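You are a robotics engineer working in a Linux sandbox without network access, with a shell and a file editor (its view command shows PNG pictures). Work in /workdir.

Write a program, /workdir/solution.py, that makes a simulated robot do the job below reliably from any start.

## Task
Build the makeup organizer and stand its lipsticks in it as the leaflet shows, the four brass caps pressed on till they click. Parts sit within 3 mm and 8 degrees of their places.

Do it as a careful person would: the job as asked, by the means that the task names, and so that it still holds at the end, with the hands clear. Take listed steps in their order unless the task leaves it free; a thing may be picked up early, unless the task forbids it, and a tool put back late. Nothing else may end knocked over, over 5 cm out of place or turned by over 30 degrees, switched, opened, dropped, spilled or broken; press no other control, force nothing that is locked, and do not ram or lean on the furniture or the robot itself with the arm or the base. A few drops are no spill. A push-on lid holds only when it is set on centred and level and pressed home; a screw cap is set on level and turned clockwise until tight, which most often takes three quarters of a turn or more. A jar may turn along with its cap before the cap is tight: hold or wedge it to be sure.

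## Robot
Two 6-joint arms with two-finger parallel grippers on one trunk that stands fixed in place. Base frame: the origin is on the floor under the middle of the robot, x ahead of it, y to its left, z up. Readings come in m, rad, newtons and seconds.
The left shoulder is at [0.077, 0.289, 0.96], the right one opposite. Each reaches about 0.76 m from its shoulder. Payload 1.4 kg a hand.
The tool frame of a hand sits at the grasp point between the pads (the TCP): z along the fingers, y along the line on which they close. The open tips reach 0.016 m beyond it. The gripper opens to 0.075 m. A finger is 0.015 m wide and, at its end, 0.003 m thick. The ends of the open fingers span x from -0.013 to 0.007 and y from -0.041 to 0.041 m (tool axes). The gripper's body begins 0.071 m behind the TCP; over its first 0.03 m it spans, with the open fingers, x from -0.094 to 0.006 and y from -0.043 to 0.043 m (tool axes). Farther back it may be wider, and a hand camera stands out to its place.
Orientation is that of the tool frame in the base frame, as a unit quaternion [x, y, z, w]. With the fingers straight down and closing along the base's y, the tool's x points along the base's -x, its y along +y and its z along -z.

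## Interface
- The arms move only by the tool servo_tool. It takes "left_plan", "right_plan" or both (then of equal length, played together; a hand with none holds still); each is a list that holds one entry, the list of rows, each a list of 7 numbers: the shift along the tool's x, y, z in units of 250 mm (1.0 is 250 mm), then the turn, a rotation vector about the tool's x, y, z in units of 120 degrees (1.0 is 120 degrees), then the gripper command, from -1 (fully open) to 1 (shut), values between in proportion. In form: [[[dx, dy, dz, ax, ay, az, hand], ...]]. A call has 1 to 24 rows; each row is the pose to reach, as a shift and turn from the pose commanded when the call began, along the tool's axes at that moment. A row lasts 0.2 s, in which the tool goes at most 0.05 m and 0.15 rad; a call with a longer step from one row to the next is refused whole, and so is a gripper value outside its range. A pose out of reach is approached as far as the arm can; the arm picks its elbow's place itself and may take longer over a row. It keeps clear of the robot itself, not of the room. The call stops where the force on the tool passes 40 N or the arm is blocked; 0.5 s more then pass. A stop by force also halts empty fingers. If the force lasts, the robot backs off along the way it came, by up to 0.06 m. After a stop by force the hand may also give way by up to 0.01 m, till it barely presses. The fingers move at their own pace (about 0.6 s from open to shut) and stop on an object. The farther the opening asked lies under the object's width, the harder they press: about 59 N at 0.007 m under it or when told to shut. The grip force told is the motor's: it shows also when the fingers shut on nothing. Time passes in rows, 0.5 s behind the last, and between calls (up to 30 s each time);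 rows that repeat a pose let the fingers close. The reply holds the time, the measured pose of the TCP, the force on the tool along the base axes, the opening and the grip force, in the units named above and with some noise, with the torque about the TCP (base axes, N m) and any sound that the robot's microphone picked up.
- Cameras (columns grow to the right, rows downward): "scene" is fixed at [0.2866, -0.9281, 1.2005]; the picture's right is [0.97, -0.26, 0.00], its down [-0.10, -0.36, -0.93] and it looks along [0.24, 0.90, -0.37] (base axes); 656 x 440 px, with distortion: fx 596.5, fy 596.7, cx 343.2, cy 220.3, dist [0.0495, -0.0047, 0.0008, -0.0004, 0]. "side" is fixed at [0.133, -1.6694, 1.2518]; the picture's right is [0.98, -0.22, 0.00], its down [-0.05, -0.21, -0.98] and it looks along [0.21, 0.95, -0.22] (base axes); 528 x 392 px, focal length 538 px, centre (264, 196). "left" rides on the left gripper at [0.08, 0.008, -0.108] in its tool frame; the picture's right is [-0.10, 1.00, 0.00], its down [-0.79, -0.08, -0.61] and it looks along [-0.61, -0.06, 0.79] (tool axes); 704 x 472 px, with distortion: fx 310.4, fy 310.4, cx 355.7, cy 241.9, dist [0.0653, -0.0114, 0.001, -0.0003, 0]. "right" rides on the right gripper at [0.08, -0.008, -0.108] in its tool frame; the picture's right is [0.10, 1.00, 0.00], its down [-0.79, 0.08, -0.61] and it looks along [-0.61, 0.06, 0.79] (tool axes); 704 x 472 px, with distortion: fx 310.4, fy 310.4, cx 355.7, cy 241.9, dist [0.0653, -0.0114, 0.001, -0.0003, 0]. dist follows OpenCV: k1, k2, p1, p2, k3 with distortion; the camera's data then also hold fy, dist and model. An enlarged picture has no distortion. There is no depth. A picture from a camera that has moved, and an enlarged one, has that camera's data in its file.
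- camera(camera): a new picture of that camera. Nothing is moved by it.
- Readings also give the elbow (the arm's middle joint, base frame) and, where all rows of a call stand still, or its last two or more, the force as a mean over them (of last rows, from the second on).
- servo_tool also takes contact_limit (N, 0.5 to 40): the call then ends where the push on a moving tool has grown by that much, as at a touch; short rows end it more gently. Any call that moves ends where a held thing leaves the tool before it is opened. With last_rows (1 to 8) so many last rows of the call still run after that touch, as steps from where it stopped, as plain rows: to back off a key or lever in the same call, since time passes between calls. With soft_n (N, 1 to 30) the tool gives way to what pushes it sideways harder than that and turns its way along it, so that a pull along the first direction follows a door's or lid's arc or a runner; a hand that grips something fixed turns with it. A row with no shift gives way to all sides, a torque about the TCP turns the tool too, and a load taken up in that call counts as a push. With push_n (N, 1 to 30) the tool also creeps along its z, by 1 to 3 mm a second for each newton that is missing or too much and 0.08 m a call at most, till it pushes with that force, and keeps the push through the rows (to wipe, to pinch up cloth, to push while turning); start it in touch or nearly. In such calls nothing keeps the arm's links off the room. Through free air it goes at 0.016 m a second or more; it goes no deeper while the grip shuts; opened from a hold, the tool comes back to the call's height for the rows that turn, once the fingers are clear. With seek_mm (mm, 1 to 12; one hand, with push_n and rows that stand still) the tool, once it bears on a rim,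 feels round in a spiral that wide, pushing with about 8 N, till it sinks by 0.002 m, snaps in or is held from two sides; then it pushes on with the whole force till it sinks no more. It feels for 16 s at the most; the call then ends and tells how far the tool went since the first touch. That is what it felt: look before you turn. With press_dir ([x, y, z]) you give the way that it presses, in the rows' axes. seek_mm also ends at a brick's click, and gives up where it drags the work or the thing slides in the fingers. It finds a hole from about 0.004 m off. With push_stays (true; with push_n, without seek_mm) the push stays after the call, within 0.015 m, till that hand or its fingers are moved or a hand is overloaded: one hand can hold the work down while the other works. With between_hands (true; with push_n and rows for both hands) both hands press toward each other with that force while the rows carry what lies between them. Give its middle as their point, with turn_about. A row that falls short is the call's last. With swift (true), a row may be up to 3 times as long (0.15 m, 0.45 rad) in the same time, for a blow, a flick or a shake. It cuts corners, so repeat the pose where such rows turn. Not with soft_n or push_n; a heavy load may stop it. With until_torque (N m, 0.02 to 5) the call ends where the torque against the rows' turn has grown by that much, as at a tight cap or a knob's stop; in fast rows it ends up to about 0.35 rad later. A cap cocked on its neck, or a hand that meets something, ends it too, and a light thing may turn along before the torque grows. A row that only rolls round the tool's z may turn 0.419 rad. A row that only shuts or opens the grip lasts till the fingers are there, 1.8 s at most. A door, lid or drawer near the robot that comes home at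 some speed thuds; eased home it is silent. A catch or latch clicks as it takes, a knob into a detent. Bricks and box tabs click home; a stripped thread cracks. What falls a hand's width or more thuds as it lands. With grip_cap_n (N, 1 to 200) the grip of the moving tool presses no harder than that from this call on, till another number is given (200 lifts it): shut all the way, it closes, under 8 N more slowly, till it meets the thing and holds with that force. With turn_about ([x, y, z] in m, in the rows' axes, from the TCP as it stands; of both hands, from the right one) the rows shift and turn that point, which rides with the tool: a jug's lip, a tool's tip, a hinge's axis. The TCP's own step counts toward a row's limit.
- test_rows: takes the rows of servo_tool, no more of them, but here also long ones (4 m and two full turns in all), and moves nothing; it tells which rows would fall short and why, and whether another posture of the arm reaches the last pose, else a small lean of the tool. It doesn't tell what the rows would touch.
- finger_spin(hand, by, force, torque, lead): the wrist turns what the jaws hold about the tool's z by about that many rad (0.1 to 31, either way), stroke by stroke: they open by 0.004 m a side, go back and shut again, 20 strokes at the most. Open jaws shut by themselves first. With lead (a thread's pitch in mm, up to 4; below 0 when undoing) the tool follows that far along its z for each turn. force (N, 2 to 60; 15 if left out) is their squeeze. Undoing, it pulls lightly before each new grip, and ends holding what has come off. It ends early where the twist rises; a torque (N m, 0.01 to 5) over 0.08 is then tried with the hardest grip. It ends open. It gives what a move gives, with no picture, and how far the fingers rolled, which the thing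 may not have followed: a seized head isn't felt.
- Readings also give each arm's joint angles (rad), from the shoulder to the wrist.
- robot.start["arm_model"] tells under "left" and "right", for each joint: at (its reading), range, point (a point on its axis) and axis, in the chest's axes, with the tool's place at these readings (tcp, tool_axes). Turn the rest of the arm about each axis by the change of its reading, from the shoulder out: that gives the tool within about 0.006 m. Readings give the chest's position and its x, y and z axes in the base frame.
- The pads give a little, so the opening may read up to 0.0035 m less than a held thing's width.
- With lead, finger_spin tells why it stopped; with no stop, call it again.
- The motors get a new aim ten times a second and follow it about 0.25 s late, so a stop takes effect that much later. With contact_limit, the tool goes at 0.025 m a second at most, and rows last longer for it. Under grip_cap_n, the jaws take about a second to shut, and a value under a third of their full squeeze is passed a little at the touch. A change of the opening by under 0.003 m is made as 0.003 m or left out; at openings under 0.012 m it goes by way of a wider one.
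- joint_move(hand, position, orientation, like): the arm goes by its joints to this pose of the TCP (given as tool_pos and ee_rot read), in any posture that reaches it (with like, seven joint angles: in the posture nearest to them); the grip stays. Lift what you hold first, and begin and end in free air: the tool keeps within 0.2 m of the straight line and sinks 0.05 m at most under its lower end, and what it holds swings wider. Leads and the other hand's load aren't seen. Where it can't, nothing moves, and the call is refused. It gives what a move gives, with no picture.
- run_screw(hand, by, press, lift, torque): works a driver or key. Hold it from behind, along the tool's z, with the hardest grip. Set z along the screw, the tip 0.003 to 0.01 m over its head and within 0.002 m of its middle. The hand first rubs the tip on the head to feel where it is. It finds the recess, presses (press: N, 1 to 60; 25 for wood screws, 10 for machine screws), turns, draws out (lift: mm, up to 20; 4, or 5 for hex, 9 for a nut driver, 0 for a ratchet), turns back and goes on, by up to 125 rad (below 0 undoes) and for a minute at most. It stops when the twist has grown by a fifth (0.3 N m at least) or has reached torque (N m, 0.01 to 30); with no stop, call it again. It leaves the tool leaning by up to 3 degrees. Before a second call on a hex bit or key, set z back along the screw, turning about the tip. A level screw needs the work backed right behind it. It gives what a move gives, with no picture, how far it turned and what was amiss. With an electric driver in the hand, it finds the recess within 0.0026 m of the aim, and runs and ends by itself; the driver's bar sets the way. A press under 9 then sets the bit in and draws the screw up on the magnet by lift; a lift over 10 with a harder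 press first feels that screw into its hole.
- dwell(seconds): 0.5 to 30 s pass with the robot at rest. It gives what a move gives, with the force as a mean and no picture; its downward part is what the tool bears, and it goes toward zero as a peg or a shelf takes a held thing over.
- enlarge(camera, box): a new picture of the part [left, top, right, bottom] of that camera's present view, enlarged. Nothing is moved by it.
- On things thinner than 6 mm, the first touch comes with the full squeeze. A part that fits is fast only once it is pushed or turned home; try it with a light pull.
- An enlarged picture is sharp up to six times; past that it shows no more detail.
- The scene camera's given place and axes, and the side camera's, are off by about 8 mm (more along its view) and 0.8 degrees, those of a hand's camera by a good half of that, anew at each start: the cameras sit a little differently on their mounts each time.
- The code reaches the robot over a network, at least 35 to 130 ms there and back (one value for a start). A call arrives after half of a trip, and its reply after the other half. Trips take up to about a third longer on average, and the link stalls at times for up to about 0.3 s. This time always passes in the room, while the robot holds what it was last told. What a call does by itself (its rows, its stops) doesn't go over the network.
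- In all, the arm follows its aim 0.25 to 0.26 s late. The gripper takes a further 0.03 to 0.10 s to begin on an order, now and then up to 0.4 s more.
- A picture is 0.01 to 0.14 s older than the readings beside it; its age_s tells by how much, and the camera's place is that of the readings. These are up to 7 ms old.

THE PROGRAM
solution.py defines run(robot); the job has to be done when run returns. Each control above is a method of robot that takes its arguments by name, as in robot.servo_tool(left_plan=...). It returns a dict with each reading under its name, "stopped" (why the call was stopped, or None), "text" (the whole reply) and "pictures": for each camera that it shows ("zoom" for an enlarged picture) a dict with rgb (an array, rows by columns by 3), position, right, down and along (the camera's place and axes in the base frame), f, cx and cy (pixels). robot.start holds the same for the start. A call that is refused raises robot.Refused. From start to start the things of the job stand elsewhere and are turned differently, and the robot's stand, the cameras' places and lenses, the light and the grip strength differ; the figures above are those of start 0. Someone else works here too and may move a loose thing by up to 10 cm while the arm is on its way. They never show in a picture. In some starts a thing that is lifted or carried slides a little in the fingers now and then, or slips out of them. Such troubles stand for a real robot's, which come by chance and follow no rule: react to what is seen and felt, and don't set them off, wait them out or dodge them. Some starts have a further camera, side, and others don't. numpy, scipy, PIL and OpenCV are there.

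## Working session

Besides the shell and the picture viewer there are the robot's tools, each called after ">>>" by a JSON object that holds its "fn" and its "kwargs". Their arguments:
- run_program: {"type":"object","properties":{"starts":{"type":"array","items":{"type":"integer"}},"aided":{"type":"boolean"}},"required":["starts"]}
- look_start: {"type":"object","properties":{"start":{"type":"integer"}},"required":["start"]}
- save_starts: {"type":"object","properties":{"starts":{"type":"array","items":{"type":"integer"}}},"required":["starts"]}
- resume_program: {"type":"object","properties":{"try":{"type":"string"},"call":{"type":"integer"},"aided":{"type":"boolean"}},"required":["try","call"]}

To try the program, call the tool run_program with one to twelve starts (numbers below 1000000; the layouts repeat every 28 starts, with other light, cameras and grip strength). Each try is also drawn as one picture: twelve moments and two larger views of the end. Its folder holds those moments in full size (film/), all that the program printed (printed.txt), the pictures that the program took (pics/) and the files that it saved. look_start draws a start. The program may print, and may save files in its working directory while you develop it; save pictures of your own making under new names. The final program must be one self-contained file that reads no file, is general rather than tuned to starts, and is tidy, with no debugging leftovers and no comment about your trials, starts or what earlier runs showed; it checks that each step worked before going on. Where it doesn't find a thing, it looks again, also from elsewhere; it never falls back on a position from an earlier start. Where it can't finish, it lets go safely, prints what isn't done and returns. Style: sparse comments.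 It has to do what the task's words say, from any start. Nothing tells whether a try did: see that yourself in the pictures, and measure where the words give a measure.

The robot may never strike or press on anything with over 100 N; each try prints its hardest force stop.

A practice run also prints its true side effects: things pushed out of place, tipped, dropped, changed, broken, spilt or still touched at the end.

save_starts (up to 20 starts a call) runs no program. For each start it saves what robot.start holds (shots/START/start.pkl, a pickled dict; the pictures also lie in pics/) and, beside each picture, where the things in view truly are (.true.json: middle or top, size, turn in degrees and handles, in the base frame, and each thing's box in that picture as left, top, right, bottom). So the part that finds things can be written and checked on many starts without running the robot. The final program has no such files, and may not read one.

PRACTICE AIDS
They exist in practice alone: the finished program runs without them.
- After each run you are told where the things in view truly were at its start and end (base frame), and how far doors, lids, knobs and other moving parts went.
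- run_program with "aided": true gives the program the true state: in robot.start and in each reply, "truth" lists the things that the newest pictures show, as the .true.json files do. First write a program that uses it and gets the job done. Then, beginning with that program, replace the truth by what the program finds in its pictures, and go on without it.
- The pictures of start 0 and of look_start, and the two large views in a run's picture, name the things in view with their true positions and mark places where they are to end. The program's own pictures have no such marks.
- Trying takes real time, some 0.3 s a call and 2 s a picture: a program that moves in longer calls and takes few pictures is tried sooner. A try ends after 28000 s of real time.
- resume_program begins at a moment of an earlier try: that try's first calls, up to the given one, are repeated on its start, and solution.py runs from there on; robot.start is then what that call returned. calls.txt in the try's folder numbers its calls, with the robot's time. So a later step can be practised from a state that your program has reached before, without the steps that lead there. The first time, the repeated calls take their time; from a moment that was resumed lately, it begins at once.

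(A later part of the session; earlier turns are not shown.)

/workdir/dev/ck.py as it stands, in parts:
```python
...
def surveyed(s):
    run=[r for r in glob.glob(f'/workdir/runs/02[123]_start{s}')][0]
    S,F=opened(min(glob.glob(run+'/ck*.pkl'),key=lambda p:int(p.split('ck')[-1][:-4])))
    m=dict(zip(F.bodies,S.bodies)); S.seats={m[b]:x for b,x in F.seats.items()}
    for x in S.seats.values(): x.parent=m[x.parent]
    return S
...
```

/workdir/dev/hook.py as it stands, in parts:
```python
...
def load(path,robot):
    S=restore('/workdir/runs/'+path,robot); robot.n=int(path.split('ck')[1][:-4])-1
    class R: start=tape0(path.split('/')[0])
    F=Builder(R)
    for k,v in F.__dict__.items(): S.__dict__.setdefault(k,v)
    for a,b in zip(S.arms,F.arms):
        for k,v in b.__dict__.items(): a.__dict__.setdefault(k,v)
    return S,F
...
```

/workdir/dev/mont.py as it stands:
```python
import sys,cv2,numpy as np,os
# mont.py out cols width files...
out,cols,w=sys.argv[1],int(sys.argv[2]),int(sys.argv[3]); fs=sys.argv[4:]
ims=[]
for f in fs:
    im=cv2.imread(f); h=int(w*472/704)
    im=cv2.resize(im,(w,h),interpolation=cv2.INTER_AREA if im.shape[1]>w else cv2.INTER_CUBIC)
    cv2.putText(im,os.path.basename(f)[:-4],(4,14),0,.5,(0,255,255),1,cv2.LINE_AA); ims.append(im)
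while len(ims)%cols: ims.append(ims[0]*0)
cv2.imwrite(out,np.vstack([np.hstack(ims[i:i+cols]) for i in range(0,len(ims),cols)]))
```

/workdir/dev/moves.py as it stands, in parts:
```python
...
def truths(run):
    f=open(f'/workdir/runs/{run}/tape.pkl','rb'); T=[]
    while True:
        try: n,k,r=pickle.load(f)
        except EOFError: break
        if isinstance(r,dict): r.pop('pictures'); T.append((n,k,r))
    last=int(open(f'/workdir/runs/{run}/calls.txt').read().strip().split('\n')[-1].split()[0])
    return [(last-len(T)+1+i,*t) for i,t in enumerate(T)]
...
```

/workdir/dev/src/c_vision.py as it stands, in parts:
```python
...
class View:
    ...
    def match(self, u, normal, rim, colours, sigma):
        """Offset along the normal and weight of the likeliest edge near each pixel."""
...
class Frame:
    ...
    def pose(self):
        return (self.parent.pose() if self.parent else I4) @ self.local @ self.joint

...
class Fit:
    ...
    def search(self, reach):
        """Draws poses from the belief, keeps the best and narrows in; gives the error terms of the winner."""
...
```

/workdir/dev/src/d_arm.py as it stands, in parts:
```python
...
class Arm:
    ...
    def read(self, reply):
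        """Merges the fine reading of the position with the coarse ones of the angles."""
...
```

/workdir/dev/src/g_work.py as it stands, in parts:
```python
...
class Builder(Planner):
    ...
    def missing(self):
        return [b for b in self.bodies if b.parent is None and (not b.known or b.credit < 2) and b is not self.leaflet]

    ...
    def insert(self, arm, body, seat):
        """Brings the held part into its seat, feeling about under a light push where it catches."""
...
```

```bash
cd /workdir; cat dev/src/c_vision.py
```

```text
# ---------------------------------------------------------------- pictures

class View:
    """An undistorted picture, with its colours taken relative to the table's."""

    def __init__(self, picture, camera):
        self.camera, self.f, self.c = camera, picture['f'], np.array([picture['cx'], picture['cy']]) - .5
        image = picture['rgb'].astype(np.float32)
        self.h, self.w = image.shape[:2]
        self.valid = np.ones((self.h, self.w), np.uint8)
        if 'dist' in picture:
            given, plain = (np.array([[self.f, 0, self.c[0]], [0, fy, self.c[1]], [0, 0, 1]]) for fy in (picture['fy'], self.f))
            x, y = cv2.initUndistortRectifyMap(given, np.array(picture['dist'], float), None, plain, (self.w, self.h), cv2.CV_32FC1)
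            image = cv2.remap(image, x, y, cv2.INTER_CUBIC, borderMode=cv2.BORDER_REPLICATE).clip(0, 255)
            self.valid &= (x > 0) & (y > 0) & (x < self.w - 1) & (y < self.h - 1)
        self.valid = cv2.erode(self.valid, np.ones((7, 7), np.uint8), borderValue=0)
        self.image, self.maps = cv2.GaussianBlur(image, (0, 0), .7), {}

    def project(self, C):
        return self.f * C[..., :2] / np.maximum(C[..., 2:], MM) + self.c

    def at(self, chart, u):
        """The chart's values at the pixels u; zero outside the picture."""
        x, y = np.moveaxis(np.rint(u).clip(-1, 2000).astype(int), -1, 0)
        inside = (x >= 0) & (y >= 0) & (x < self.w) & (y < self.h)
        values = chart[y * inside, x * inside]
        values[~inside] = 0
        return values

    def ground(self, u, height):
        """Where the rays of the pixels u meet a level plane."""
        T = self.camera.pose()
        rays = np.c_[(u - self.c) / self.f, np.ones(len(u))] @ T[:3, :3].T
        return T[:3, 3] + rays * ((height - T[2, 3]) / np.minimum(rays[:, 2:], -.05))

    def like(self, colour):
        if 'hue' not in self.maps:
            r, g, b = cv2.split(np.log((self.image + 8) / (self.camera.table_colour + 8)).astype(np.float32))
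            self.maps['hue'] = r - g, b - g, (r + g + b) / 3
        if colour not in self.maps:
            (r, b, light), (r0, b0, sr, sb, low, high) = self.maps['hue'], COLOURS[colour]
            d = ((r - r0) / sr) ** 2 + ((b - b0) / sb) ** 2 + (np.maximum(np.maximum(low - light, light - high), 0) / .08) ** 2
            self.maps[colour] = 1 / (1 + (d / 5) ** 3)
            if colour == 'paper':
                ink = (cv2.morphologyEx(light, cv2.MORPH_BLACKHAT, np.ones((9, 9))) > .09) * (cv2.blur(self.maps[colour], (15, 15)) > .3)
                disc = cv2.getStructuringElement(cv2.MORPH_ELLIPSE, (41, 41))
                self.maps[colour] = cv2.blur(cv2.morphologyEx(ink.astype(np.float32), cv2.MORPH_CLOSE, disc), (5, 5))
        return self.maps[colour]

    def response(self, colour, blur):
        """Blurred maps of edge direction (as doubled angle) and of the way out of a colour."""
        if 'edges' not in self.maps:
            gx, gy = (cv2.Sobel(np.log(self.image + 25), cv2.CV_32F, *d) / 8 for d in ((1, 0), (0, 1)))
            xx, xy, yy = (cv2.transform(a * b, np.ones((1, 3))) for a, b in ((gx, gx), (gx, gy), (gy, gy)))
            scale = np.clip((np.sqrt(xx + yy) - .012) / .05, 0, 1) * self.valid / (xx + yy + 1e-9) / 4
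            self.maps['edges'] = [(xx - yy) * scale, 2 * xy * scale]
        if (colour, blur) not in self.maps:
            way_out = [cv2.Sobel(self.like(colour), cv2.CV_32F, *d) / -8 for d in ((1, 0), (0, 1))]
            self.maps[colour, blur] = cv2.GaussianBlur(cv2.merge(self.maps['edges'] + way_out), (0, 0), blur).astype(np.float16)
        return self.maps[colour, blur]

    def match(self, u, normal, rim, colours, sigma):
        """Offset along the normal and weight of the likeliest edge near each pixel."""
        reach = int(3 * sigma + 2)
        offsets = np.arange(-reach - 2, reach + 3)
        line = (u[:, None] + offsets[:, None] * normal[:, None]).astype(np.float32)
        along = (normal[:, None, ::-1] * [-1.5, 1.5]).astype(np.float32)
        profile = sum(cv2.remap(self.image, line + k * along, None, cv2.INTER_LINEAR, borderMode=cv2.BORDER_REPLICATE)
                      for k in (-1, 0, 1)) / 3
        slope = np.linalg.norm(profile[:, 2:] - profile[:, :-2], axis=2)
        a, b, c = slope[:, :-2], slope[:, 1:-1], slope[:, 2:]
        peak = (b > a) & (b >= c)
        offsets = offsets[2:-2] + peak * .5 * (a - c) / np.minimum(a - 2 * b + c, -1e-6)
        strength = peak * b / (np.linalg.norm(profile[:, 2:-2], axis=2) + 40)
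        weight = np.clip((strength - .02) / .06, 0, 1) * (1 + np.minimum(strength, .3)) / 1.2
        for colour in set(colours[rim]):
            own = rim & (colours == colour)
            inside = cv2.remap(self.like(NAMES[colour]), line[own], None, cv2.INTER_LINEAR)
            weight[own] *= .25 + .75 * np.maximum(inside[:, :-4], inside[:, 1:-3])
        weight *= np.exp(-.5 * (offsets / sigma) ** 2)
        best = np.arange(len(u)), weight.argmax(1)
        return offsets[best], np.minimum(weight[best], 1)

    def cover(self, items, grow):
        """Mask of the pixels that the given shapes take up."""
        mask, back = np.zeros((self.h, self.w), np.uint8), inv(self.camera.pose())
        for shape, T in items:
            for corners in shape.solids():
                C = apply(back @ T, corners)
                if C[:, 2].min() > .01:
                    cv2.fillConvexPoly(mask, cv2.convexHull(self.project(C).astype(np.int32)), 1)
        return cv2.dilate(mask, np.ones((2 * grow + 1,) * 2, np.uint8))


# ---------------------------------------------------------------- the estimate of where everything is

class Frame:
    """A pose relative to a parent frame, with six error terms in the filter."""

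    def __init__(self, belief, parent=None, T=I4, sigma=0.):
        self.belief, self.parent, self.index, self.joint = belief, parent, len(belief.T), I4
        self.dims = slice(6 * self.index, 6 * self.index + 6)
        belief.T, belief.P = np.concatenate([belief.T, [T]]), np.pad(belief.P, (0, 6))
        self.blur(sigma)

    @property
    def local(self):
        return self.belief.T[self.index]

    def pose(self):
        return (self.parent.pose() if self.parent else I4) @ self.local @ self.joint

    def jacobian(self):
        """How the error terms move this frame, as a twist in the world."""
        J = self.parent.jacobian() if self.parent else np.zeros((6, len(self.belief.P)))
        J[:, self.dims] = adjoint(self.pose() @ inv(self.joint))
        return J

    def relative(self, other):
        """Pose in another frame (None: the world) and its Jacobian, as a twist in this frame."""
        T = self.pose()
        J = self.jacobian() - (other.jacobian() if other else 0)
        return (inv(other.pose()) if other else I4) @ T, adjoint(inv(T)) @ J

    def blur(self, sigma, axes=I4):
        """Adds doubt: mm and degrees along the given axes of this frame."""
        A = adjoint(axes) * (np.broadcast_to(sigma, 6) * np.repeat([MM, DEG], 3))
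        self.belief.P[self.dims, self.dims] += A @ A.T

    def put(self, parent, T, sigma, axes=I4):
        """Forgets the past: the frame is at T in the parent."""
        self.parent, self.belief.T[self.index] = parent, T
        self.belief.P[self.dims] = self.belief.P[:, self.dims] = 0
        self.blur(sigma, axes)

    def shift(self, T):
        """Moves the frame by T in its own axes."""
        A, P = adjoint(inv(T)), self.belief.P
        P[self.dims] = A @ P[self.dims]
        P[:, self.dims] = P[:, self.dims] @ A.T
        self.belief.T[self.index] = self.local @ T

    def attach(self, parent):
        """Changes the parent and keeps what is known of the pose."""
        T, J = self.relative(parent)
        P = self.belief.P
        P[self.dims] = J @ P
        P[:, self.dims] = P @ J.T
        self.parent, self.belief.T[self.index] = parent, T

    def spread(self, other, axes=I4):
        """Standard deviations (mm, degrees) of the pose relative to another frame."""
        J = adjoint(inv(axes)) @ self.relative(other)[1]
        return np.sqrt(np.diag(J @ self.belief.P @ J.T)) / np.repeat([MM, DEG], 3)


class Belief:
    def __init__(self):
        self.T, self.P = np.zeros((0, 4, 4)), np.zeros((0, 0))

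    def save(self):
        return self.T.copy(), self.P.copy()

    def restore(self, saved):
        self.T, self.P = saved[0].copy(), saved[1].copy()

    def observe(self, H, error, sigma):
        PH = self.P @ H.T
        gain = PH @ np.linalg.inv(H @ PH + np.diag(np.square(sigma)))
        self.T = self.T @ step((gain @ error).reshape(-1, 6))
        self.P -= gain @ PH.T
        self.P = (self.P + self.P.T) / 2


class Fit:
    """Fits the edges of some bodies to a picture and updates the belief if they match."""

    def __init__(self, view, bodies, blockers):
        self.view, self.bodies, self.blockers, self.belief = view, bodies, blockers, view.camera.belief
        self.quality, self.evidence, self.count = 0., 0., 0

    def sample(self):
        view, rows = self.view, []
        eye, back = view.camera.pose()[:3, 3], inv(view.camera.pose())
        others, balls = self.blockers()
        for k, body in enumerate(self.bodies):
            T = body.pose()
            E = body.shape.outline(apply(inv(T), eye))
            C = apply(back @ T, E[:, :3])
            u = view.project(C)
            keep = (C[:, 2] > .02) & (view.at(view.valid, u) > 0) & (np.linalg.norm(np.cross(unit(C), E[:, 3:6] @ (back @ T)[:3, :3].T), axis=1) > .25)
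            cell = np.round(u[keep] / 4) @ [1, 1e3] + E[keep, 9] * 1e6
            E = E[keep][np.sort(np.unique(cell, return_index=True)[1])]
            E = E[thin(len(E), 700)]
            E = E[~body.shape.hides(apply(inv(T), eye), E[:, :3])]
            E = E[~hidden(eye, apply(T, E[:, :3]), [o for o in others if o[0] is not body], balls)]
            rows.append(np.c_[E, np.full(len(E), k)])
        E = np.vstack(rows)
        self.E, self.owner, self.colours = E, E[:, 11].astype(int), E[:, 10].astype(int)
        self.rim, self.count = E[:, 6:9].any(1), len(E)
        self.edge = np.unique(E[:, 9] + 1000 * E[:, 11], return_inverse=True)[1]

    def linearise(self):
        """Pixels and normals of the samples, and how the bodies' twists move the pixels."""
        view, E = self.view, self.E
        X, H = zip(*(body.relative(view.camera) for body in self.bodies))
        X = np.array(X)[self.owner]
        R = X[:, :3, :3]
        C = np.einsum('nij,nj->ni', R, E[:, :3]) + X[:, :3, 3]
        D = (R[:, :2] - C[:, :2, None] / C[:, 2:, None] * R[:, 2:]) * (view.f / C[:, 2:, None])
        normal = unit(np.einsum('nij,nj->ni', D, E[:, 3:6]))[:, ::-1] * [1, -1]
        normal[np.einsum('nij,nj,ni->n', D, E[:, 6:9], normal) < 0] *= -1
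        full = np.zeros((len(E), 2, len(self.bodies), 6))
        full[np.arange(len(E)), :, self.owner] = np.concatenate([D, np.cross(E[:, None, :3], D)], 2)
        self.u, self.normal, self.depth = view.project(C), normal, C[:, 2]
        return full.reshape(len(E), 2, -1), np.vstack(H)

    def search(self, reach):
        """Draws poses from the belief, keeps the best and narrows in; gives the error terms of the winner."""
        D, H = self.linearise()
        value, vector = np.linalg.eigh(H @ self.belief.P @ H.T)
        value, vector = value[value > 1e-11], vector[:, value > 1e-11]
        pick = thin(self.count, 160)
        D, u, n = D[pick] @ (vector * np.sqrt(value)), self.u[pick], self.normal[pick]
        _, pixels, axes = np.linalg.svd(np.einsum('nik,ni->nk', D, n) / np.sqrt(len(u)), full_matrices=False)
        if pixels[0] < 1.2:
            return np.zeros(len(H.T))
        axes, pixels = axes[:8] * np.minimum(1, reach / (pixels[:8, None] + 1e-9)), np.minimum(pixels[:8], reach)
        D = D @ axes.T
        signs = np.c_[n[:, 0] ** 2 - n[:, 1] ** 2, 2 * n[:, 0] * n[:, 1], n * self.rim[pick, None]].astype(np.float32)
        best, width = np.zeros((1, len(pixels))), np.full(len(pixels), 1.3)
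        for blur in [b for b in (12, 6, 3) if b < pixels[0] / 2] + [1.5]:
            Z = np.vstack([best, best[np.arange(900) % len(best)] + RANDOM.normal(size=(900, len(pixels))) * width])
            at = u + np.tensordot(Z, D, (1, 2))
            score = 0
            for colour in set(self.colours[pick]):
                own = self.colours[pick] == colour
                score = score + np.einsum('hnk,nk->h', self.view.at(self.view.response(NAMES[colour], blur), at[:, own]), signs[own])
            score = score * 2.5 * blur / len(u) - .004 * (Z ** 2).sum(1)
            best, width = Z[np.argsort(-score)[:10]], np.minimum(.7, .8 * blur / (pixels + 1e-9))
        return self.belief.P @ H.T @ (vector / np.sqrt(value)) @ (best[0] @ axes)

    def run(self, least=.45, reach=60):
        """True if the bodies were found, False if not, None if too little of them can show."""
        belief = self.belief
        start = belief.T
        self.sample()
        if self.count < 14:
            return None
        delta = self.search(reach)
        for k, sigma in enumerate((3, 2.5, 2, 1.5, 1.2, 1, 1)):
            belief.T = start @ step(delta.reshape(-1, 6))
            if k in (0, 3):
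                self.sample()
                if self.count < 14:
                    belief.T = start
                    return None
            D, H = self.linearise()
            scale = self.view.f * MM / self.depth
            offset, weight = self.view.match(self.u, self.normal, self.rim, self.colours, sigma * max(1, np.median(scale) / 5))
            # The samples of one edge share the error of the model.
            shared = np.bincount(self.edge, weight)[self.edge] / 2 * (.25 ** 2 + (.1 * scale) ** 2)
            J = np.einsum('nik,ni->nk', D, self.normal)
            JW = J.T * (weight / (shared + .5 ** 2))
            A, PH = JW @ J, belief.P @ H.T
            gain = PH @ np.linalg.inv(np.eye(len(A)) + A @ H @ PH)
            delta = gain @ (JW @ offset + A @ H @ delta)
        sums = [np.bincount(self.owner, x, len(self.bodies)) for x in (weight * (.3 + self.rim), .3 + self.rim)]
        self.quality, self.qualities, self.amounts = sums[0].sum() / sums[1].sum(), sums[0] / (sums[1] + 1e-9), sums[1]
        self.evidence = (weight - .35).sum()
        if self.quality < least:
            belief.T = start
            return False
        belief.T = start @ step(delta.reshape(-1, 6))
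        belief.P = belief.P - gain @ A @ PH.T
        belief.P = (belief.P + belief.P.T) / 2
        return True


def hidden(eye, X, others, balls):
    """Which points lie behind the other things (owner, shape, pose, margin) or the arms' balls."""
    rays, lengths = unit(X - eye), np.linalg.norm(X - eye, axis=1)

    def passes(centres, radii):
        along = rays @ (centres - eye).T
        return (((centres - eye) ** 2).sum(1) - along ** 2 < radii ** 2) & (along > 0) & (along - radii < lengths[:, None])

    hit = passes(balls[np.linalg.norm(balls - eye, axis=1) > BALL.radius], BALL.radius).any(1)
    near = passes(np.reshape([apply(T, s.centre) for _, s, T, _ in others], (-1, 3)), np.array([s.radius + m for _, s, _, m in others]))
    for (_, shape, T, margin), maybe in zip(others, near.T):
        maybe = maybe & ~hit
        if maybe.any():
            hit[maybe] = shape.hides(apply(inv(T), eye), apply(inv(T), X[maybe]), margin)
    return hit
```

```bash
cd /workdir; cat dev/sim.py; cat dev/moves.py; ls runs | tail -50 | tr '\n' ' '; df -h /workdir | tail -1; cat /tmp/e.py
```

```text
# kinematic dry run of the whole job: perfect arms, perfect sight
exec(open('/workdir/dev/fake.py').read())
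import time
ns['log']=lambda *a: LOG.append(' '.join(map(str,a)))
LOG=[]
def play(a,path,*x,**k): a.reading=a.q=np.array(path)[-1]; [setattr(l,'joint',turn(ax*t)) for l,ax,t in zip(a.links,a.axes,a.q-ZERO)]; a.gap=a.opening if not a.held else a.gap; a.scene.sounds+='snap'; return {}
def grip(a,o,s=None): a.opening=o; a.gap=o or a.scene.width; return {a.name+'_grasp_force':0}
Arm.play=play; Arm.grip=grip; Arm.relax=lambda a:None; Arm.take_command=lambda a:None
Scene.look=lambda S,c,p=None:(None,S.bodies)
_p=Builder.pinch
def pinch(S,m): S.width=m.grips.width[m.row]; _p(S,m)
Builder.pinch=pinch
_l=Builder.let_go
def let_go(S,m):
    _l(S,m); m.body.put(m.seat.parent,m.seat.T@m.seat.way[-1],0)
Builder.let_go=let_go
def dry(S,verbose=False):
    del LOG[:]; t=time.time(); S.rack_heading=heading(S.racks[1].pose()); R0=S.racks[1].pose(); err=''
    for a in S.arms: a.lost=False; play(a,[a.solve(station(a,*HOMES[0]))[0]])
    for n in range(60):
        todo=[b for st in S.steps for b in st if b.known and b not in S.done]
        if not todo: break
        st=[st for st in S.steps if todo[0] in st][0]
        try: S.advance([b for b in todo if b in st])
        except Trouble as e: err=str(e); break
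    else: err='endless'
    L=[l for l in LOG if l.startswith(('plan','site','push '))]
    if verbose: print('\n'.join(L))
    B=S.base.pose(); d=inv(R0)@S.racks[1].pose()
    worst=max([(float(l.split('cost ')[1].split()[0])+float(l.split('cost ')[1].split()[1]),l[5:14]) for l in L if l.startswith('plan') and l.endswith('seat []')] or [(0,'')])
    return '%-34s moves %d parks %d drags %d base %.2f %.2f %d rack %d mm %d deg worst %.1f %s  %.0fs'%(err or 'ok',n,sum('park' in l and l.endswith('[]') for l in L),sum(l.startswith('dragged') for l in LOG),*B[:2,3],heading(B)/DEG,np.linalg.norm(apply(d,EX*.02)-EX*.02)/MM,heading(d)/DEG,*worst,time.time()-t)
from collections import Counter
def why(S):
    todo=[b for st in S.steps for b in st if b.known and b not in S.done]
    for b in [b for st in S.steps if todo[0] in st for b in st if b in todo]:
        for a in S.arms:
            if a.held: print('   holding',a.name,a.tool.pose()[:3,3]); continue
            for seat in (None,S.seats[b]):
                c,w=S.assess(a,b,seat); print('   ',b.name,b.pose()[:2,3] if not seat else 'seat',a.name,'min %.1f'%c.min(),'n',len(w),dict(Counter(getattr(t,'name',t) for v in w.values() for t in set(v))))
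if __name__=='__main__':
    for s in [int(a) for a in sys.argv[1:] if a[0]!='-']:
        S=scene(s); S.leaflet.put(None,pose([max(.76,S.base.pose()[0,3]+.17),S.base.pose()[1,3],.745])@spin(-np.pi/2)@LEANING,0); S.leaflet.known=True
        r=dry(S,'-v' in sys.argv); print(s,r,flush=True)
        if r[:2]!='ok': print('\n'.join([l for l in LOG if l.startswith('site')][-2:])); why(S)
# prints how the true poses changed over a run: moves.py run [from to] [name]
import sys,pickle,numpy as np
def truths(run):
    f=open(f'/workdir/runs/{run}/tape.pkl','rb'); T=[]
    while True:
        try: n,k,r=pickle.load(f)
        except EOFError: break
        if isinstance(r,dict): r.pop('pictures'); T.append((n,k,r))
    last=int(open(f'/workdir/runs/{run}/calls.txt').read().strip().split('\n')[-1].split()[0])
    return [(last-len(T)+1+i,*t) for i,t in enumerate(T)]
if __name__=='__main__':
    run=sys.argv[1]; a,b=(int(sys.argv[2]),int(sys.argv[3])) if len(sys.argv)>3 else (0,9999); name=sys.argv[4] if len(sys.argv)>4 else ''
    known={}
    for i,n,k,r in truths(run):
        out=[]
        for t in r.get('truth',[]):
            L=known.setdefault(t['name'],[]); v=np.r_[t['centre'],t['yaw'],t['tilt']]
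            if not any(abs(v-u)[:3].max()<.0015 and abs(v-u)[3:].max()<2 for u in L):
                L.append(v)
                if name in t['name']: out.append('%s %d %d %d y%d t%d'%(t['name'].replace('bamboo ','').replace('organizer ','').replace('small pink ','')[:12],*(v[:3]*1000),*v[3:]))
        if out and a<=i<=b and i: print(i,' | '.join(out))
009_start1 009_start11 009_start12 009_start20 009_start21 009_start4 009_start6 009_start7 010_start0 010_start2 011_start0 012_start0 013_start0 014_start0 015_start0 016_start0 017_start0 018_start0 019_start0 020_start0 021_start1 021_start10 021_start13 021_start14 021_start15 021_start17 021_start2 021_start3 021_start4 021_start6 021_start8 021_start9 022_start0 022_start11 022_start12 022_start16 022_start18 022_start19 022_start5 022_start7 023_start20 023_start21 023_start22 023_start23 023_start24 023_start25 023_start26 023_start27 024_start0 025_start0 /dev/vda        252G  6.3G   75G   8% /
def run(robot):
    cv2.setNumThreads(1)
    robot=Recorder(robot); S=Builder(robot); S.survey(); checkpoint(S)
    v=S.shoot(S.fixed[0],apply(S.leaflet.pose(),LEAFLET.hull)); cv2.imwrite('leaf.jpg',v.image[...,::-1])
    print([b.name for b in S.missing()],[b.pose()[:2,3].round(2).tolist() for b in S.caps])
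```

```bash
cd /workdir; cat > /tmp/a.py <<'E'
exec(open('/workdir/dev/ck.py').read())
import json
def truth(s):
    T={}
    for f in glob.glob(f'/workdir/shots/{s}/pics/*.true.json'):
        d=json.load(open(f)); d=d if isinstance(d,list) else d.get('things',d)
        for t in d: T[(t['name'],tuple(np.round(t['centre'][:2],3)))]=t
    return list(T.values())
sys.path.insert(0,'/workdir/dev')
from moves import truths
for s in range(28):
    S=surveyed(s); run=os.path.basename(glob.glob(f'/workdir/runs/02[123]_start{s}')[0])
    P=[]
    for i,n,k,r in truths(run)[:45]:
        P+=[tuple(np.round(t['centre'][:2],3)) for t in r.get('truth',[]) if 'cap' in t['name']]
    P=np.array(sorted(set(P))).reshape(-1,2)
    out=[]
    for b in S.caps:
        p=b.pose()[:2,3]; d=np.linalg.norm(P-p,axis=1).min(initial=9)
        if d>.015 or not b.known: out.append((p.round(2).tolist(),b.known,b.credit,round(d,3)))
    un=[p.tolist() for p in P if min(np.linalg.norm(b.pose()[:2,3]-p) for b in S.caps)>.015]
    print(s,len(P),out,'unfound',un,'mirror',S.mirror.pose()[:2,3].round(2), [b.name for b in S.missing()])
E
python /tmp/a.py 2>&1 | tail -30
```

```text
0 1 [([0.43, -0.03], True, 2, np.float64(0.031)), ([0.39, -0.2], True, 2, np.float64(0.191)), ([0.58, -0.36], True, 2, np.float64(0.39)), ([0.64, -0.36], True, 2, np.float64(0.42))] unfound [[0.411, -0.007]] mirror [ 0.7  -0.28] []
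1 1 [([0.36, -0.07], True, 2, np.float64(0.203)), ([0.39, -0.17], True, 2, np.float64(0.233)), ([0.37, 0.1], True, 2, np.float64(0.199))] unfound [] mirror [ 0.63 -0.13] []
2 1 [([0.46, -0.2], True, 2, np.float64(0.397)), ([0.39, -0.26], True, 2, np.float64(0.471)), ([0.71, 0.03], True, 2, np.float64(0.239))] unfound [] mirror [ 0.68 -0.18] []
3 1 [([0.41, -0.05], True, 2, np.float64(0.251)), ([0.46, 0.16], True, 2, np.float64(0.055)), ([0.46, -0.03], True, 2, np.float64(0.23))] unfound [] mirror [ 0.68 -0.21] []
4 1 [([0.39, -0.14], True, 2, np.float64(0.195)), ([0.38, -0.31], True, 2, np.float64(0.194)), ([0.46, -0.17], True, 2, np.float64(0.12)), ([0.58, -0.23], True, 2, np.float64(0.024))] unfound [[0.559, -0.231]] mirror [ 0.72 -0.29] []
5 1 [([0.41, 0.32], True, 2, np.float64(0.552)), ([0.46, 0.04], True, 2, np.float64(0.279)), ([0.46, 0.04], True, 2, np.float64(0.279))] unfound [] mirror [ 0.72 -0.1 ] []
6 1 [([0.45, -0.11], True, 2, np.float64(0.411)), ([0.45, -0.46], True, 2, np.float64(0.078)), ([0.52, -0.09], True, 2, np.float64(0.432)), ([0.5, -0.5], True, 2, np.float64(0.019))] unfound [[0.499, -0.523]] mirror [ 0.76 -0.39] []
7 1 [([0.33, -0.14], True, 2, np.float64(0.358)), ([0.41, -0.17], True, 2, np.float64(0.294)), ([0.68, -0.02], True, 2, np.float64(0.015)), ([0.44, -0.32], True, 2, np.float64(0.362))] unfound [[0.67, -0.034]] mirror [ 0.64 -0.1 ] []
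8 1 [([0.72, -0.29], True, 2, np.float64(0.349)), ([0.63, -0.51], True, 2, np.float64(0.348)), ([0.31, -0.45], True, 2, np.float64(0.183))] unfound [] mirror [ 0.63 -0.29] []
9 1 [([0.44, 0.01], True, 2, np.float64(0.211)), ([0.45, 0.05], True, 2, np.float64(0.256)), ([0.72, -0.24], True, 2, np.float64(0.313))] unfound [] mirror [ 0.67 -0.21] []
10 1 [([0.38, -0.15], True, 2, np.float64(0.021)), ([0.63, -0.19], True, 2, np.float64(0.264)), ([0.39, -0.31], True, 2, np.float64(0.141)), ([0.44, -0.47], True, 2, np.float64(0.307))] unfound [[0.37, -0.172]] mirror [ 0.68 -0.29] []
11 1 [([0.32, -0.21], True, 2, np.float64(0.403))] unfound [] mirror [ 0.55 -0.02] []
12 1 [([0.4, 0.02], True, 2, np.float64(0.127)), ([0.45, -0.33], True, 2, np.float64(0.447)), ([0.47, 0.1], True, 2, np.float64(0.018)), ([0.48, -0.35], True, 2, np.float64(0.466))] unfound [[0.488, 0.113]] mirror [ 0.62 -0.16] []
13 1 [([0.38, -0.16], True, 2, np.float64(0.2)), ([0.39, 0.04], True, 2, np.float64(0.157)), ([0.44, -0.15], True, 2, np.float64(0.237))] unfound [] mirror [ 0.66 -0.29] []
14 1 [([0.35, 0.05], True, 2, np.float64(0.451)), ([0.55, -0.48], True, 2, np.float64(0.119)), ([0.55, -0.35], True, 2, np.float64(0.017)), ([0.53, -0.51], True, 2, np.float64(0.153))] unfound [[0.535, -0.36]] mirror [ 0.62 -0.23] []
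15 1 [([0.4, -0.11], True, 2, np.float64(0.331)), ([0.47, -0.08], True, 2, np.float64(0.275)), ([0.53, -0.4], True, 2, np.float64(0.266)), ([0.7, -0.18], True, 2, np.float64(0.023))] unfound [[0.713, -0.205]] mirror [ 0.65 -0.3 ] []
16 1 [([0.41, -0.06], True, 2, np.float64(0.018)), ([0.34, -0.03], True, 2, np.float64(0.098)), ([0.41, 0.07], True, 2, np.float64(0.134)), ([0.41, -0.06], True, 2, np.float64(0.018))] unfound [[0.429, -0.066]] mirror [ 0.68 -0.32] []
17 1 [([0.41, -0.13], True, 2, np.float64(0.252)), ([0.41, -0.06], True, 2, np.float64(0.267)), ([0.6, -0.39], True, 2, np.float64(0.238)), ([0.69, -0.17], True, 2, np.float64(0.038))] unfound [[0.657, -0.16]] mirror [ 0.7 -0.3] []
18 1 [([0.36, -0.12], True, 2, np.float64(0.323)), ([0.44, -0.41], True, 2, np.float64(0.039)), ([0.38, -0.31], True, 2, np.float64(0.128)), ([0.45, -0.48], True, 2, np.float64(0.051))] unfound [[0.412, -0.438]] mirror [ 0.65 -0.3 ] []
19 1 [([0.39, -0.14], True, 2, np.float64(0.247)), ([0.66, -0.38], True, 2, np.float64(0.194)), ([0.43, -0.36], True, 2, np.float64(0.036))] unfound [] mirror [ 0.71 -0.26] []
20 1 [([0.38, -0.12], True, 2, np.float64(0.151)), ([0.4, -0.22], True, 2, np.float64(0.114)), ([0.44, -0.21], True, 2, np.float64(0.077)), ([0.49, -0.21], True, 2, np.float64(0.019))] unfound [[0.513, -0.202]] mirror [ 0.77 -0.27] []
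21 1 [([0.49, -0.06], True, 2, np.float64(0.521)), ([0.59, -0.31], True, 2, np.float64(0.363)), ([0.65, -0.34], True, 2, np.float64(0.396)), ([0.33, -0.54], True, 2, np.float64(0.021))] unfound [[0.314, -0.549]] mirror [ 0.75 -0.32] []
22 1 [([0.43, -0.29], True, 2, np.float64(0.338)), ([0.39, 0.1], True, 2, np.float64(0.106)), ([0.51, -0.1], True, 2, np.float64(0.145))] unfound [] mirror [ 0.7  -0.21] []
23 1 [([0.39, -0.02], True, 2, np.float64(0.045)), ([0.42, -0.22], True, 2, np.float64(0.248)), ([0.51, -0.37], True, 2, np.float64(0.417))] unfound [] mirror [ 0.7  -0.16] []
24 1 [([0.38, 0.03], True, 2, np.float64(0.164)), ([0.45, -0.14], True, 2, np.float64(0.299)), ([0.46, 0.16], True, 2, np.float64(0.022)), ([0.51, -0.09], True, 2, np.float64(0.25))] unfound [[0.48, 0.156]] mirror [ 0.73 -0.19] []
25 1 [([0.4, -0.26], True, 2, np.float64(0.476)), ([0.36, 0.24], True, 2, np.float64(0.04)), ([0.45, -0.07], True, 2, np.float64(0.29)), ([0.65, 0.04], True, 2, np.float64(0.308))] unfound [[0.396, 0.214]] mirror [ 0.7 -0.1] []
26 1 [([0.45, -0.09], True, 2, np.float64(0.308)), ([0.39, -0.29], True, 2, np.float64(0.1)), ([0.52, -0.47], True, 2, np.float64(0.206))] unfound [] mirror [ 0.67 -0.26] []
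27 1 [([0.42, -0.08], True, 2, np.float64(0.207)), ([0.34, -0.14], True, 2, np.float64(0.143)), ([0.41, -0.17], True, 2, np.float64(0.123))] unfound [] mirror [ 0.63 -0.35] []
```

```bash
cd /workdir; cat > /tmp/b.py <<'E'
import sys,glob,os,re
sys.path.insert(0,'/workdir/dev')
from moves import truths
from collections import Counter
C=Counter()
for r in glob.glob('/workdir/runs/021_*'):
    for i,n,k,x in truths(os.path.basename(r)):
        if n in('servo_tool','joint_move'):
            for l in x['text'].split('\n'):
                l=re.sub(r'-?[\d.]+','#',l)
                if not re.match(r'(left|right|time|chest)[_ ]',l): C[l[:260]]+=1
for l,n in C.most_common(14): print(n,l)
E
python /tmp/b.py
```

```text
438 stops so far: #, the hardest at # N
417 hardest press of base, trunk or arm so far: # N
35 stops so far: #
26 heard: snap
6 the right forearm leant on something, up to # N
3 stopped in row # (left hand): the force on the tool passed its limit at # N (the readings are from after the stop); the commanded pose is now the measured one
3 stopped in row # (right hand): the arm was blocked; the commanded pose is now the measured one
2 stopped in row # (right hand): the arm was blocked (forearm on something outside); the commanded pose is now the measured one
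1 stopped (right hand): the force on the tool passed its limit at # N (the readings are from after the stop); the commanded pose is now the measured one
1 stopped in row # (right hand): the held thing left the tool; the commanded pose is now the measured one
1 heard: thud
1 stopped in row # (right hand): the force on the tool passed its limit at # N (the readings are from after the stop); the commanded pose is now the measured one
```

```bash
cd /workdir; cat > /tmp/b.py <<'E'
import sys,glob,os,re
sys.path.insert(0,'/workdir/dev')
from moves import truths
from collections import Counter
C=Counter()
for r in glob.glob('/workdir/runs/021_*'):
    for i,n,k,x in truths(os.path.basename(r)):
        if n in('servo_tool','joint_move'):
            for l in x['text'].split('\n'):
                if re.search('reach|short|limit|meet',l): C[os.path.basename(r)[4:]+' '+re.sub(r'-?[\d.]+','#',l)[:300]]+=1
for l,n in C.most_common(14): print(n,l)
T=truths('021_start9')
print(Counter(t['name'] for i,n,k,x in T[:45] for t in x.get('truth',[])))
print([t for i,n,k,x in T[:45] for t in x.get('truth',[]) if 'cap' in t['name']][0])
E
python /tmp/b.py; grep -n "guess cap" runs/021_start9/log.txt | grep True; grep -n "guess cap" runs/021_start8/log.txt | grep True
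```

```text
97 start17 left hand out of reach, approached as far as the arm can: row # (row #: joint # at its end (# is at the shoulder); short by # m and # rad)
22 start4 right hand out of reach, approached as far as the arm can: row # (row #: the arm would meet the robot's body; short by # m and # rad)
10 start17 right hand out of reach, approached as far as the arm can: row # (row #: the arm would meet the robot's body; short by # m and # rad)
10 start17 left hand out of reach, approached as far as the arm can: row # (row #: the arm would meet the robot's body; short by # m and # rad)
10 start4 right hand out of reach, approached as far as the arm can: row # (row #: the arm is stretched; short by # m and # rad)
7 start13 right hand out of reach, approached as far as the arm can: row # (row #: joint # at its end (# is at the shoulder); short by # m and # rad)
5 start4 right hand out of reach, approached as far as the arm can: row # (row #: the arm can't take that pose from this posture; short by # m and # rad)
3 start17 right hand out of reach, approached as far as the arm can: row # (row #: the arm can't take that pose from this posture; short by # m and # rad)
3 start13 right hand out of reach, approached as far as the arm can: row # (row #: the arm would meet the robot's body; short by # m and # rad)
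2 start17 right hand out of reach, approached as far as the arm can: row # (row #: joint # at its end (# is at the shoulder); short by # m and # rad)
2 start17 stopped in row # (left hand): the force on the tool passed its limit at # N (the readings are from after the stop); the commanded pose is now the measured one
1 start17 stopped (right hand): the force on the tool passed its limit at # N (the readings are from after the stop); the commanded pose is now the measured one
1 start6 stopped in row # (left hand): the force on the tool passed its limit at # N (the readings are from after the stop); the commanded pose is now the measured one
1 start13 stopped in row # (right hand): the force on the tool passed its limit at # N (the readings are from after the stop); the commanded pose is now the measured one
Counter({'bamboo wall panel': 135, 'small pink drawer': 90, 'short divider': 90, 'organizer base': 45, 'organizer deck': 45, 'long divider': 45, 'framed mirror panel': 45, 'green brush cup': 45, 'red lipstick tube': 45, 'purple lipstick tube': 45, 'orange lipstick tube': 45, 'brass rod cap': 45})
{'name': 'brass rod cap', 'centre': [0.413, -0.202, 0.747], 'size': [0.014, 0.014, 0.014], 'yaw': 50.0, 'tilt': 0, 'foot_top_z': [0.74, 0.754]}
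32:   guess cap 0.83 [0.44 0.  ] 0 True 0.81 23 10
33:   guess cap 0.8 [0.46 0.05] 0 True 0.81 23 10
34:   guess cap 0.68 [ 0.41 -0.21] 0 True 0.81 26 13
35:   guess cap 0.83 [0.44 0.  ] 0 True 0.82 22 11
36:   guess cap 0.8 [0.46 0.05] 0 True 0.81 23 10
37:   guess cap 0.8 [0.46 0.05] 0 True 0.81 23 10
65:   guess cap 0.75 [ 0.72 -0.24] 0 True 0.64 21 7
151:   guess cap 0.86 [0.4  0.02] 0 True 0.71 44 17
34:   guess cap 0.67 [ 0.38 -0.28] 0 True 0.81 27 12
55:   guess cap 0.43 [ 0.72 -0.3 ] 0 True 0.7 18 7
76:   guess cap 0.61 [ 0.64 -0.5 ] 0 True 0.72 29 12
86:   guess cap 0.83 [ 0.32 -0.45] 0 True 0.82 30 11
```

```bash
cd /workdir; grep -n -E "picture|guess cap.*True" runs/021_start9/log.txt | sed -n 1,22p | tr '\n' ';'; echo; grep -n -E "picture|guess cap.*True" runs/021_start8/log.txt | sed -n 1,16p| tr '\n' ';'; ls runs/021_start9/o0[0-4]*.jpg | tr '\n' ' '
```

```text
2:  picture 3;32:   guess cap 0.83 [0.44 0.  ] 0 True 0.81 23 10;33:   guess cap 0.8 [0.46 0.05] 0 True 0.81 23 10;34:   guess cap 0.68 [ 0.41 -0.21] 0 True 0.81 26 13;35:   guess cap 0.83 [0.44 0.  ] 0 True 0.82 22 11;36:   guess cap 0.8 [0.46 0.05] 0 True 0.81 23 10;37:   guess cap 0.8 [0.46 0.05] 0 True 0.81 23 10;40:  picture 5;44:  picture 7;48:  picture 9;51:  picture 13;56:  picture 15;60:  picture 17;62:  picture 19;64:  picture 21;65:   guess cap 0.75 [ 0.72 -0.24] 0 True 0.64 21 7;67:  picture 22;80:  picture 25;84:  picture 27;89:  picture 32;92:  picture 35;95:  picture 39;
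2:  picture 5;34:   guess cap 0.67 [ 0.38 -0.28] 0 True 0.81 27 12;44:  picture 7;55:   guess cap 0.43 [ 0.72 -0.3 ] 0 True 0.7 18 7;66:  picture 9;70:  picture 11;75:  picture 13;76:   guess cap 0.61 [ 0.64 -0.5 ] 0 True 0.72 29 12;80:  picture 15;82:  picture 17;84:  picture 19;86:   guess cap 0.83 [ 0.32 -0.45] 0 True 0.82 30 11;88:  picture 21;90:  picture 22;101:  picture 25;103:  picture 27;runs/021_start9/o003.jpg runs/021_start9/o005.jpg runs/021_start9/o007.jpg runs/021_start9/o009.jpg runs/021_start9/o013.jpg runs/021_start9/o015.jpg runs/021_start9/o017.jpg runs/021_start9/o019.jpg runs/021_start9/o021.jpg runs/021_start9/o022.jpg runs/021_start9/o025.jpg runs/021_start9/o027.jpg runs/021_start9/o032.jpg runs/021_start9/o035.jpg runs/021_start9/o039.jpg runs/021_start9/o040.jpg runs/021_start9/o044.jpg runs/021_start9/o045.jpg 
```

```bash
cd /workdir; python dev/mont.py /tmp/m.png 2 700 runs/021_start9/o021.jpg runs/021_start9/o019.jpg runs/021_start8/o007.jpg runs/021_start8/o022.jpg
```

```text
(no output)
```

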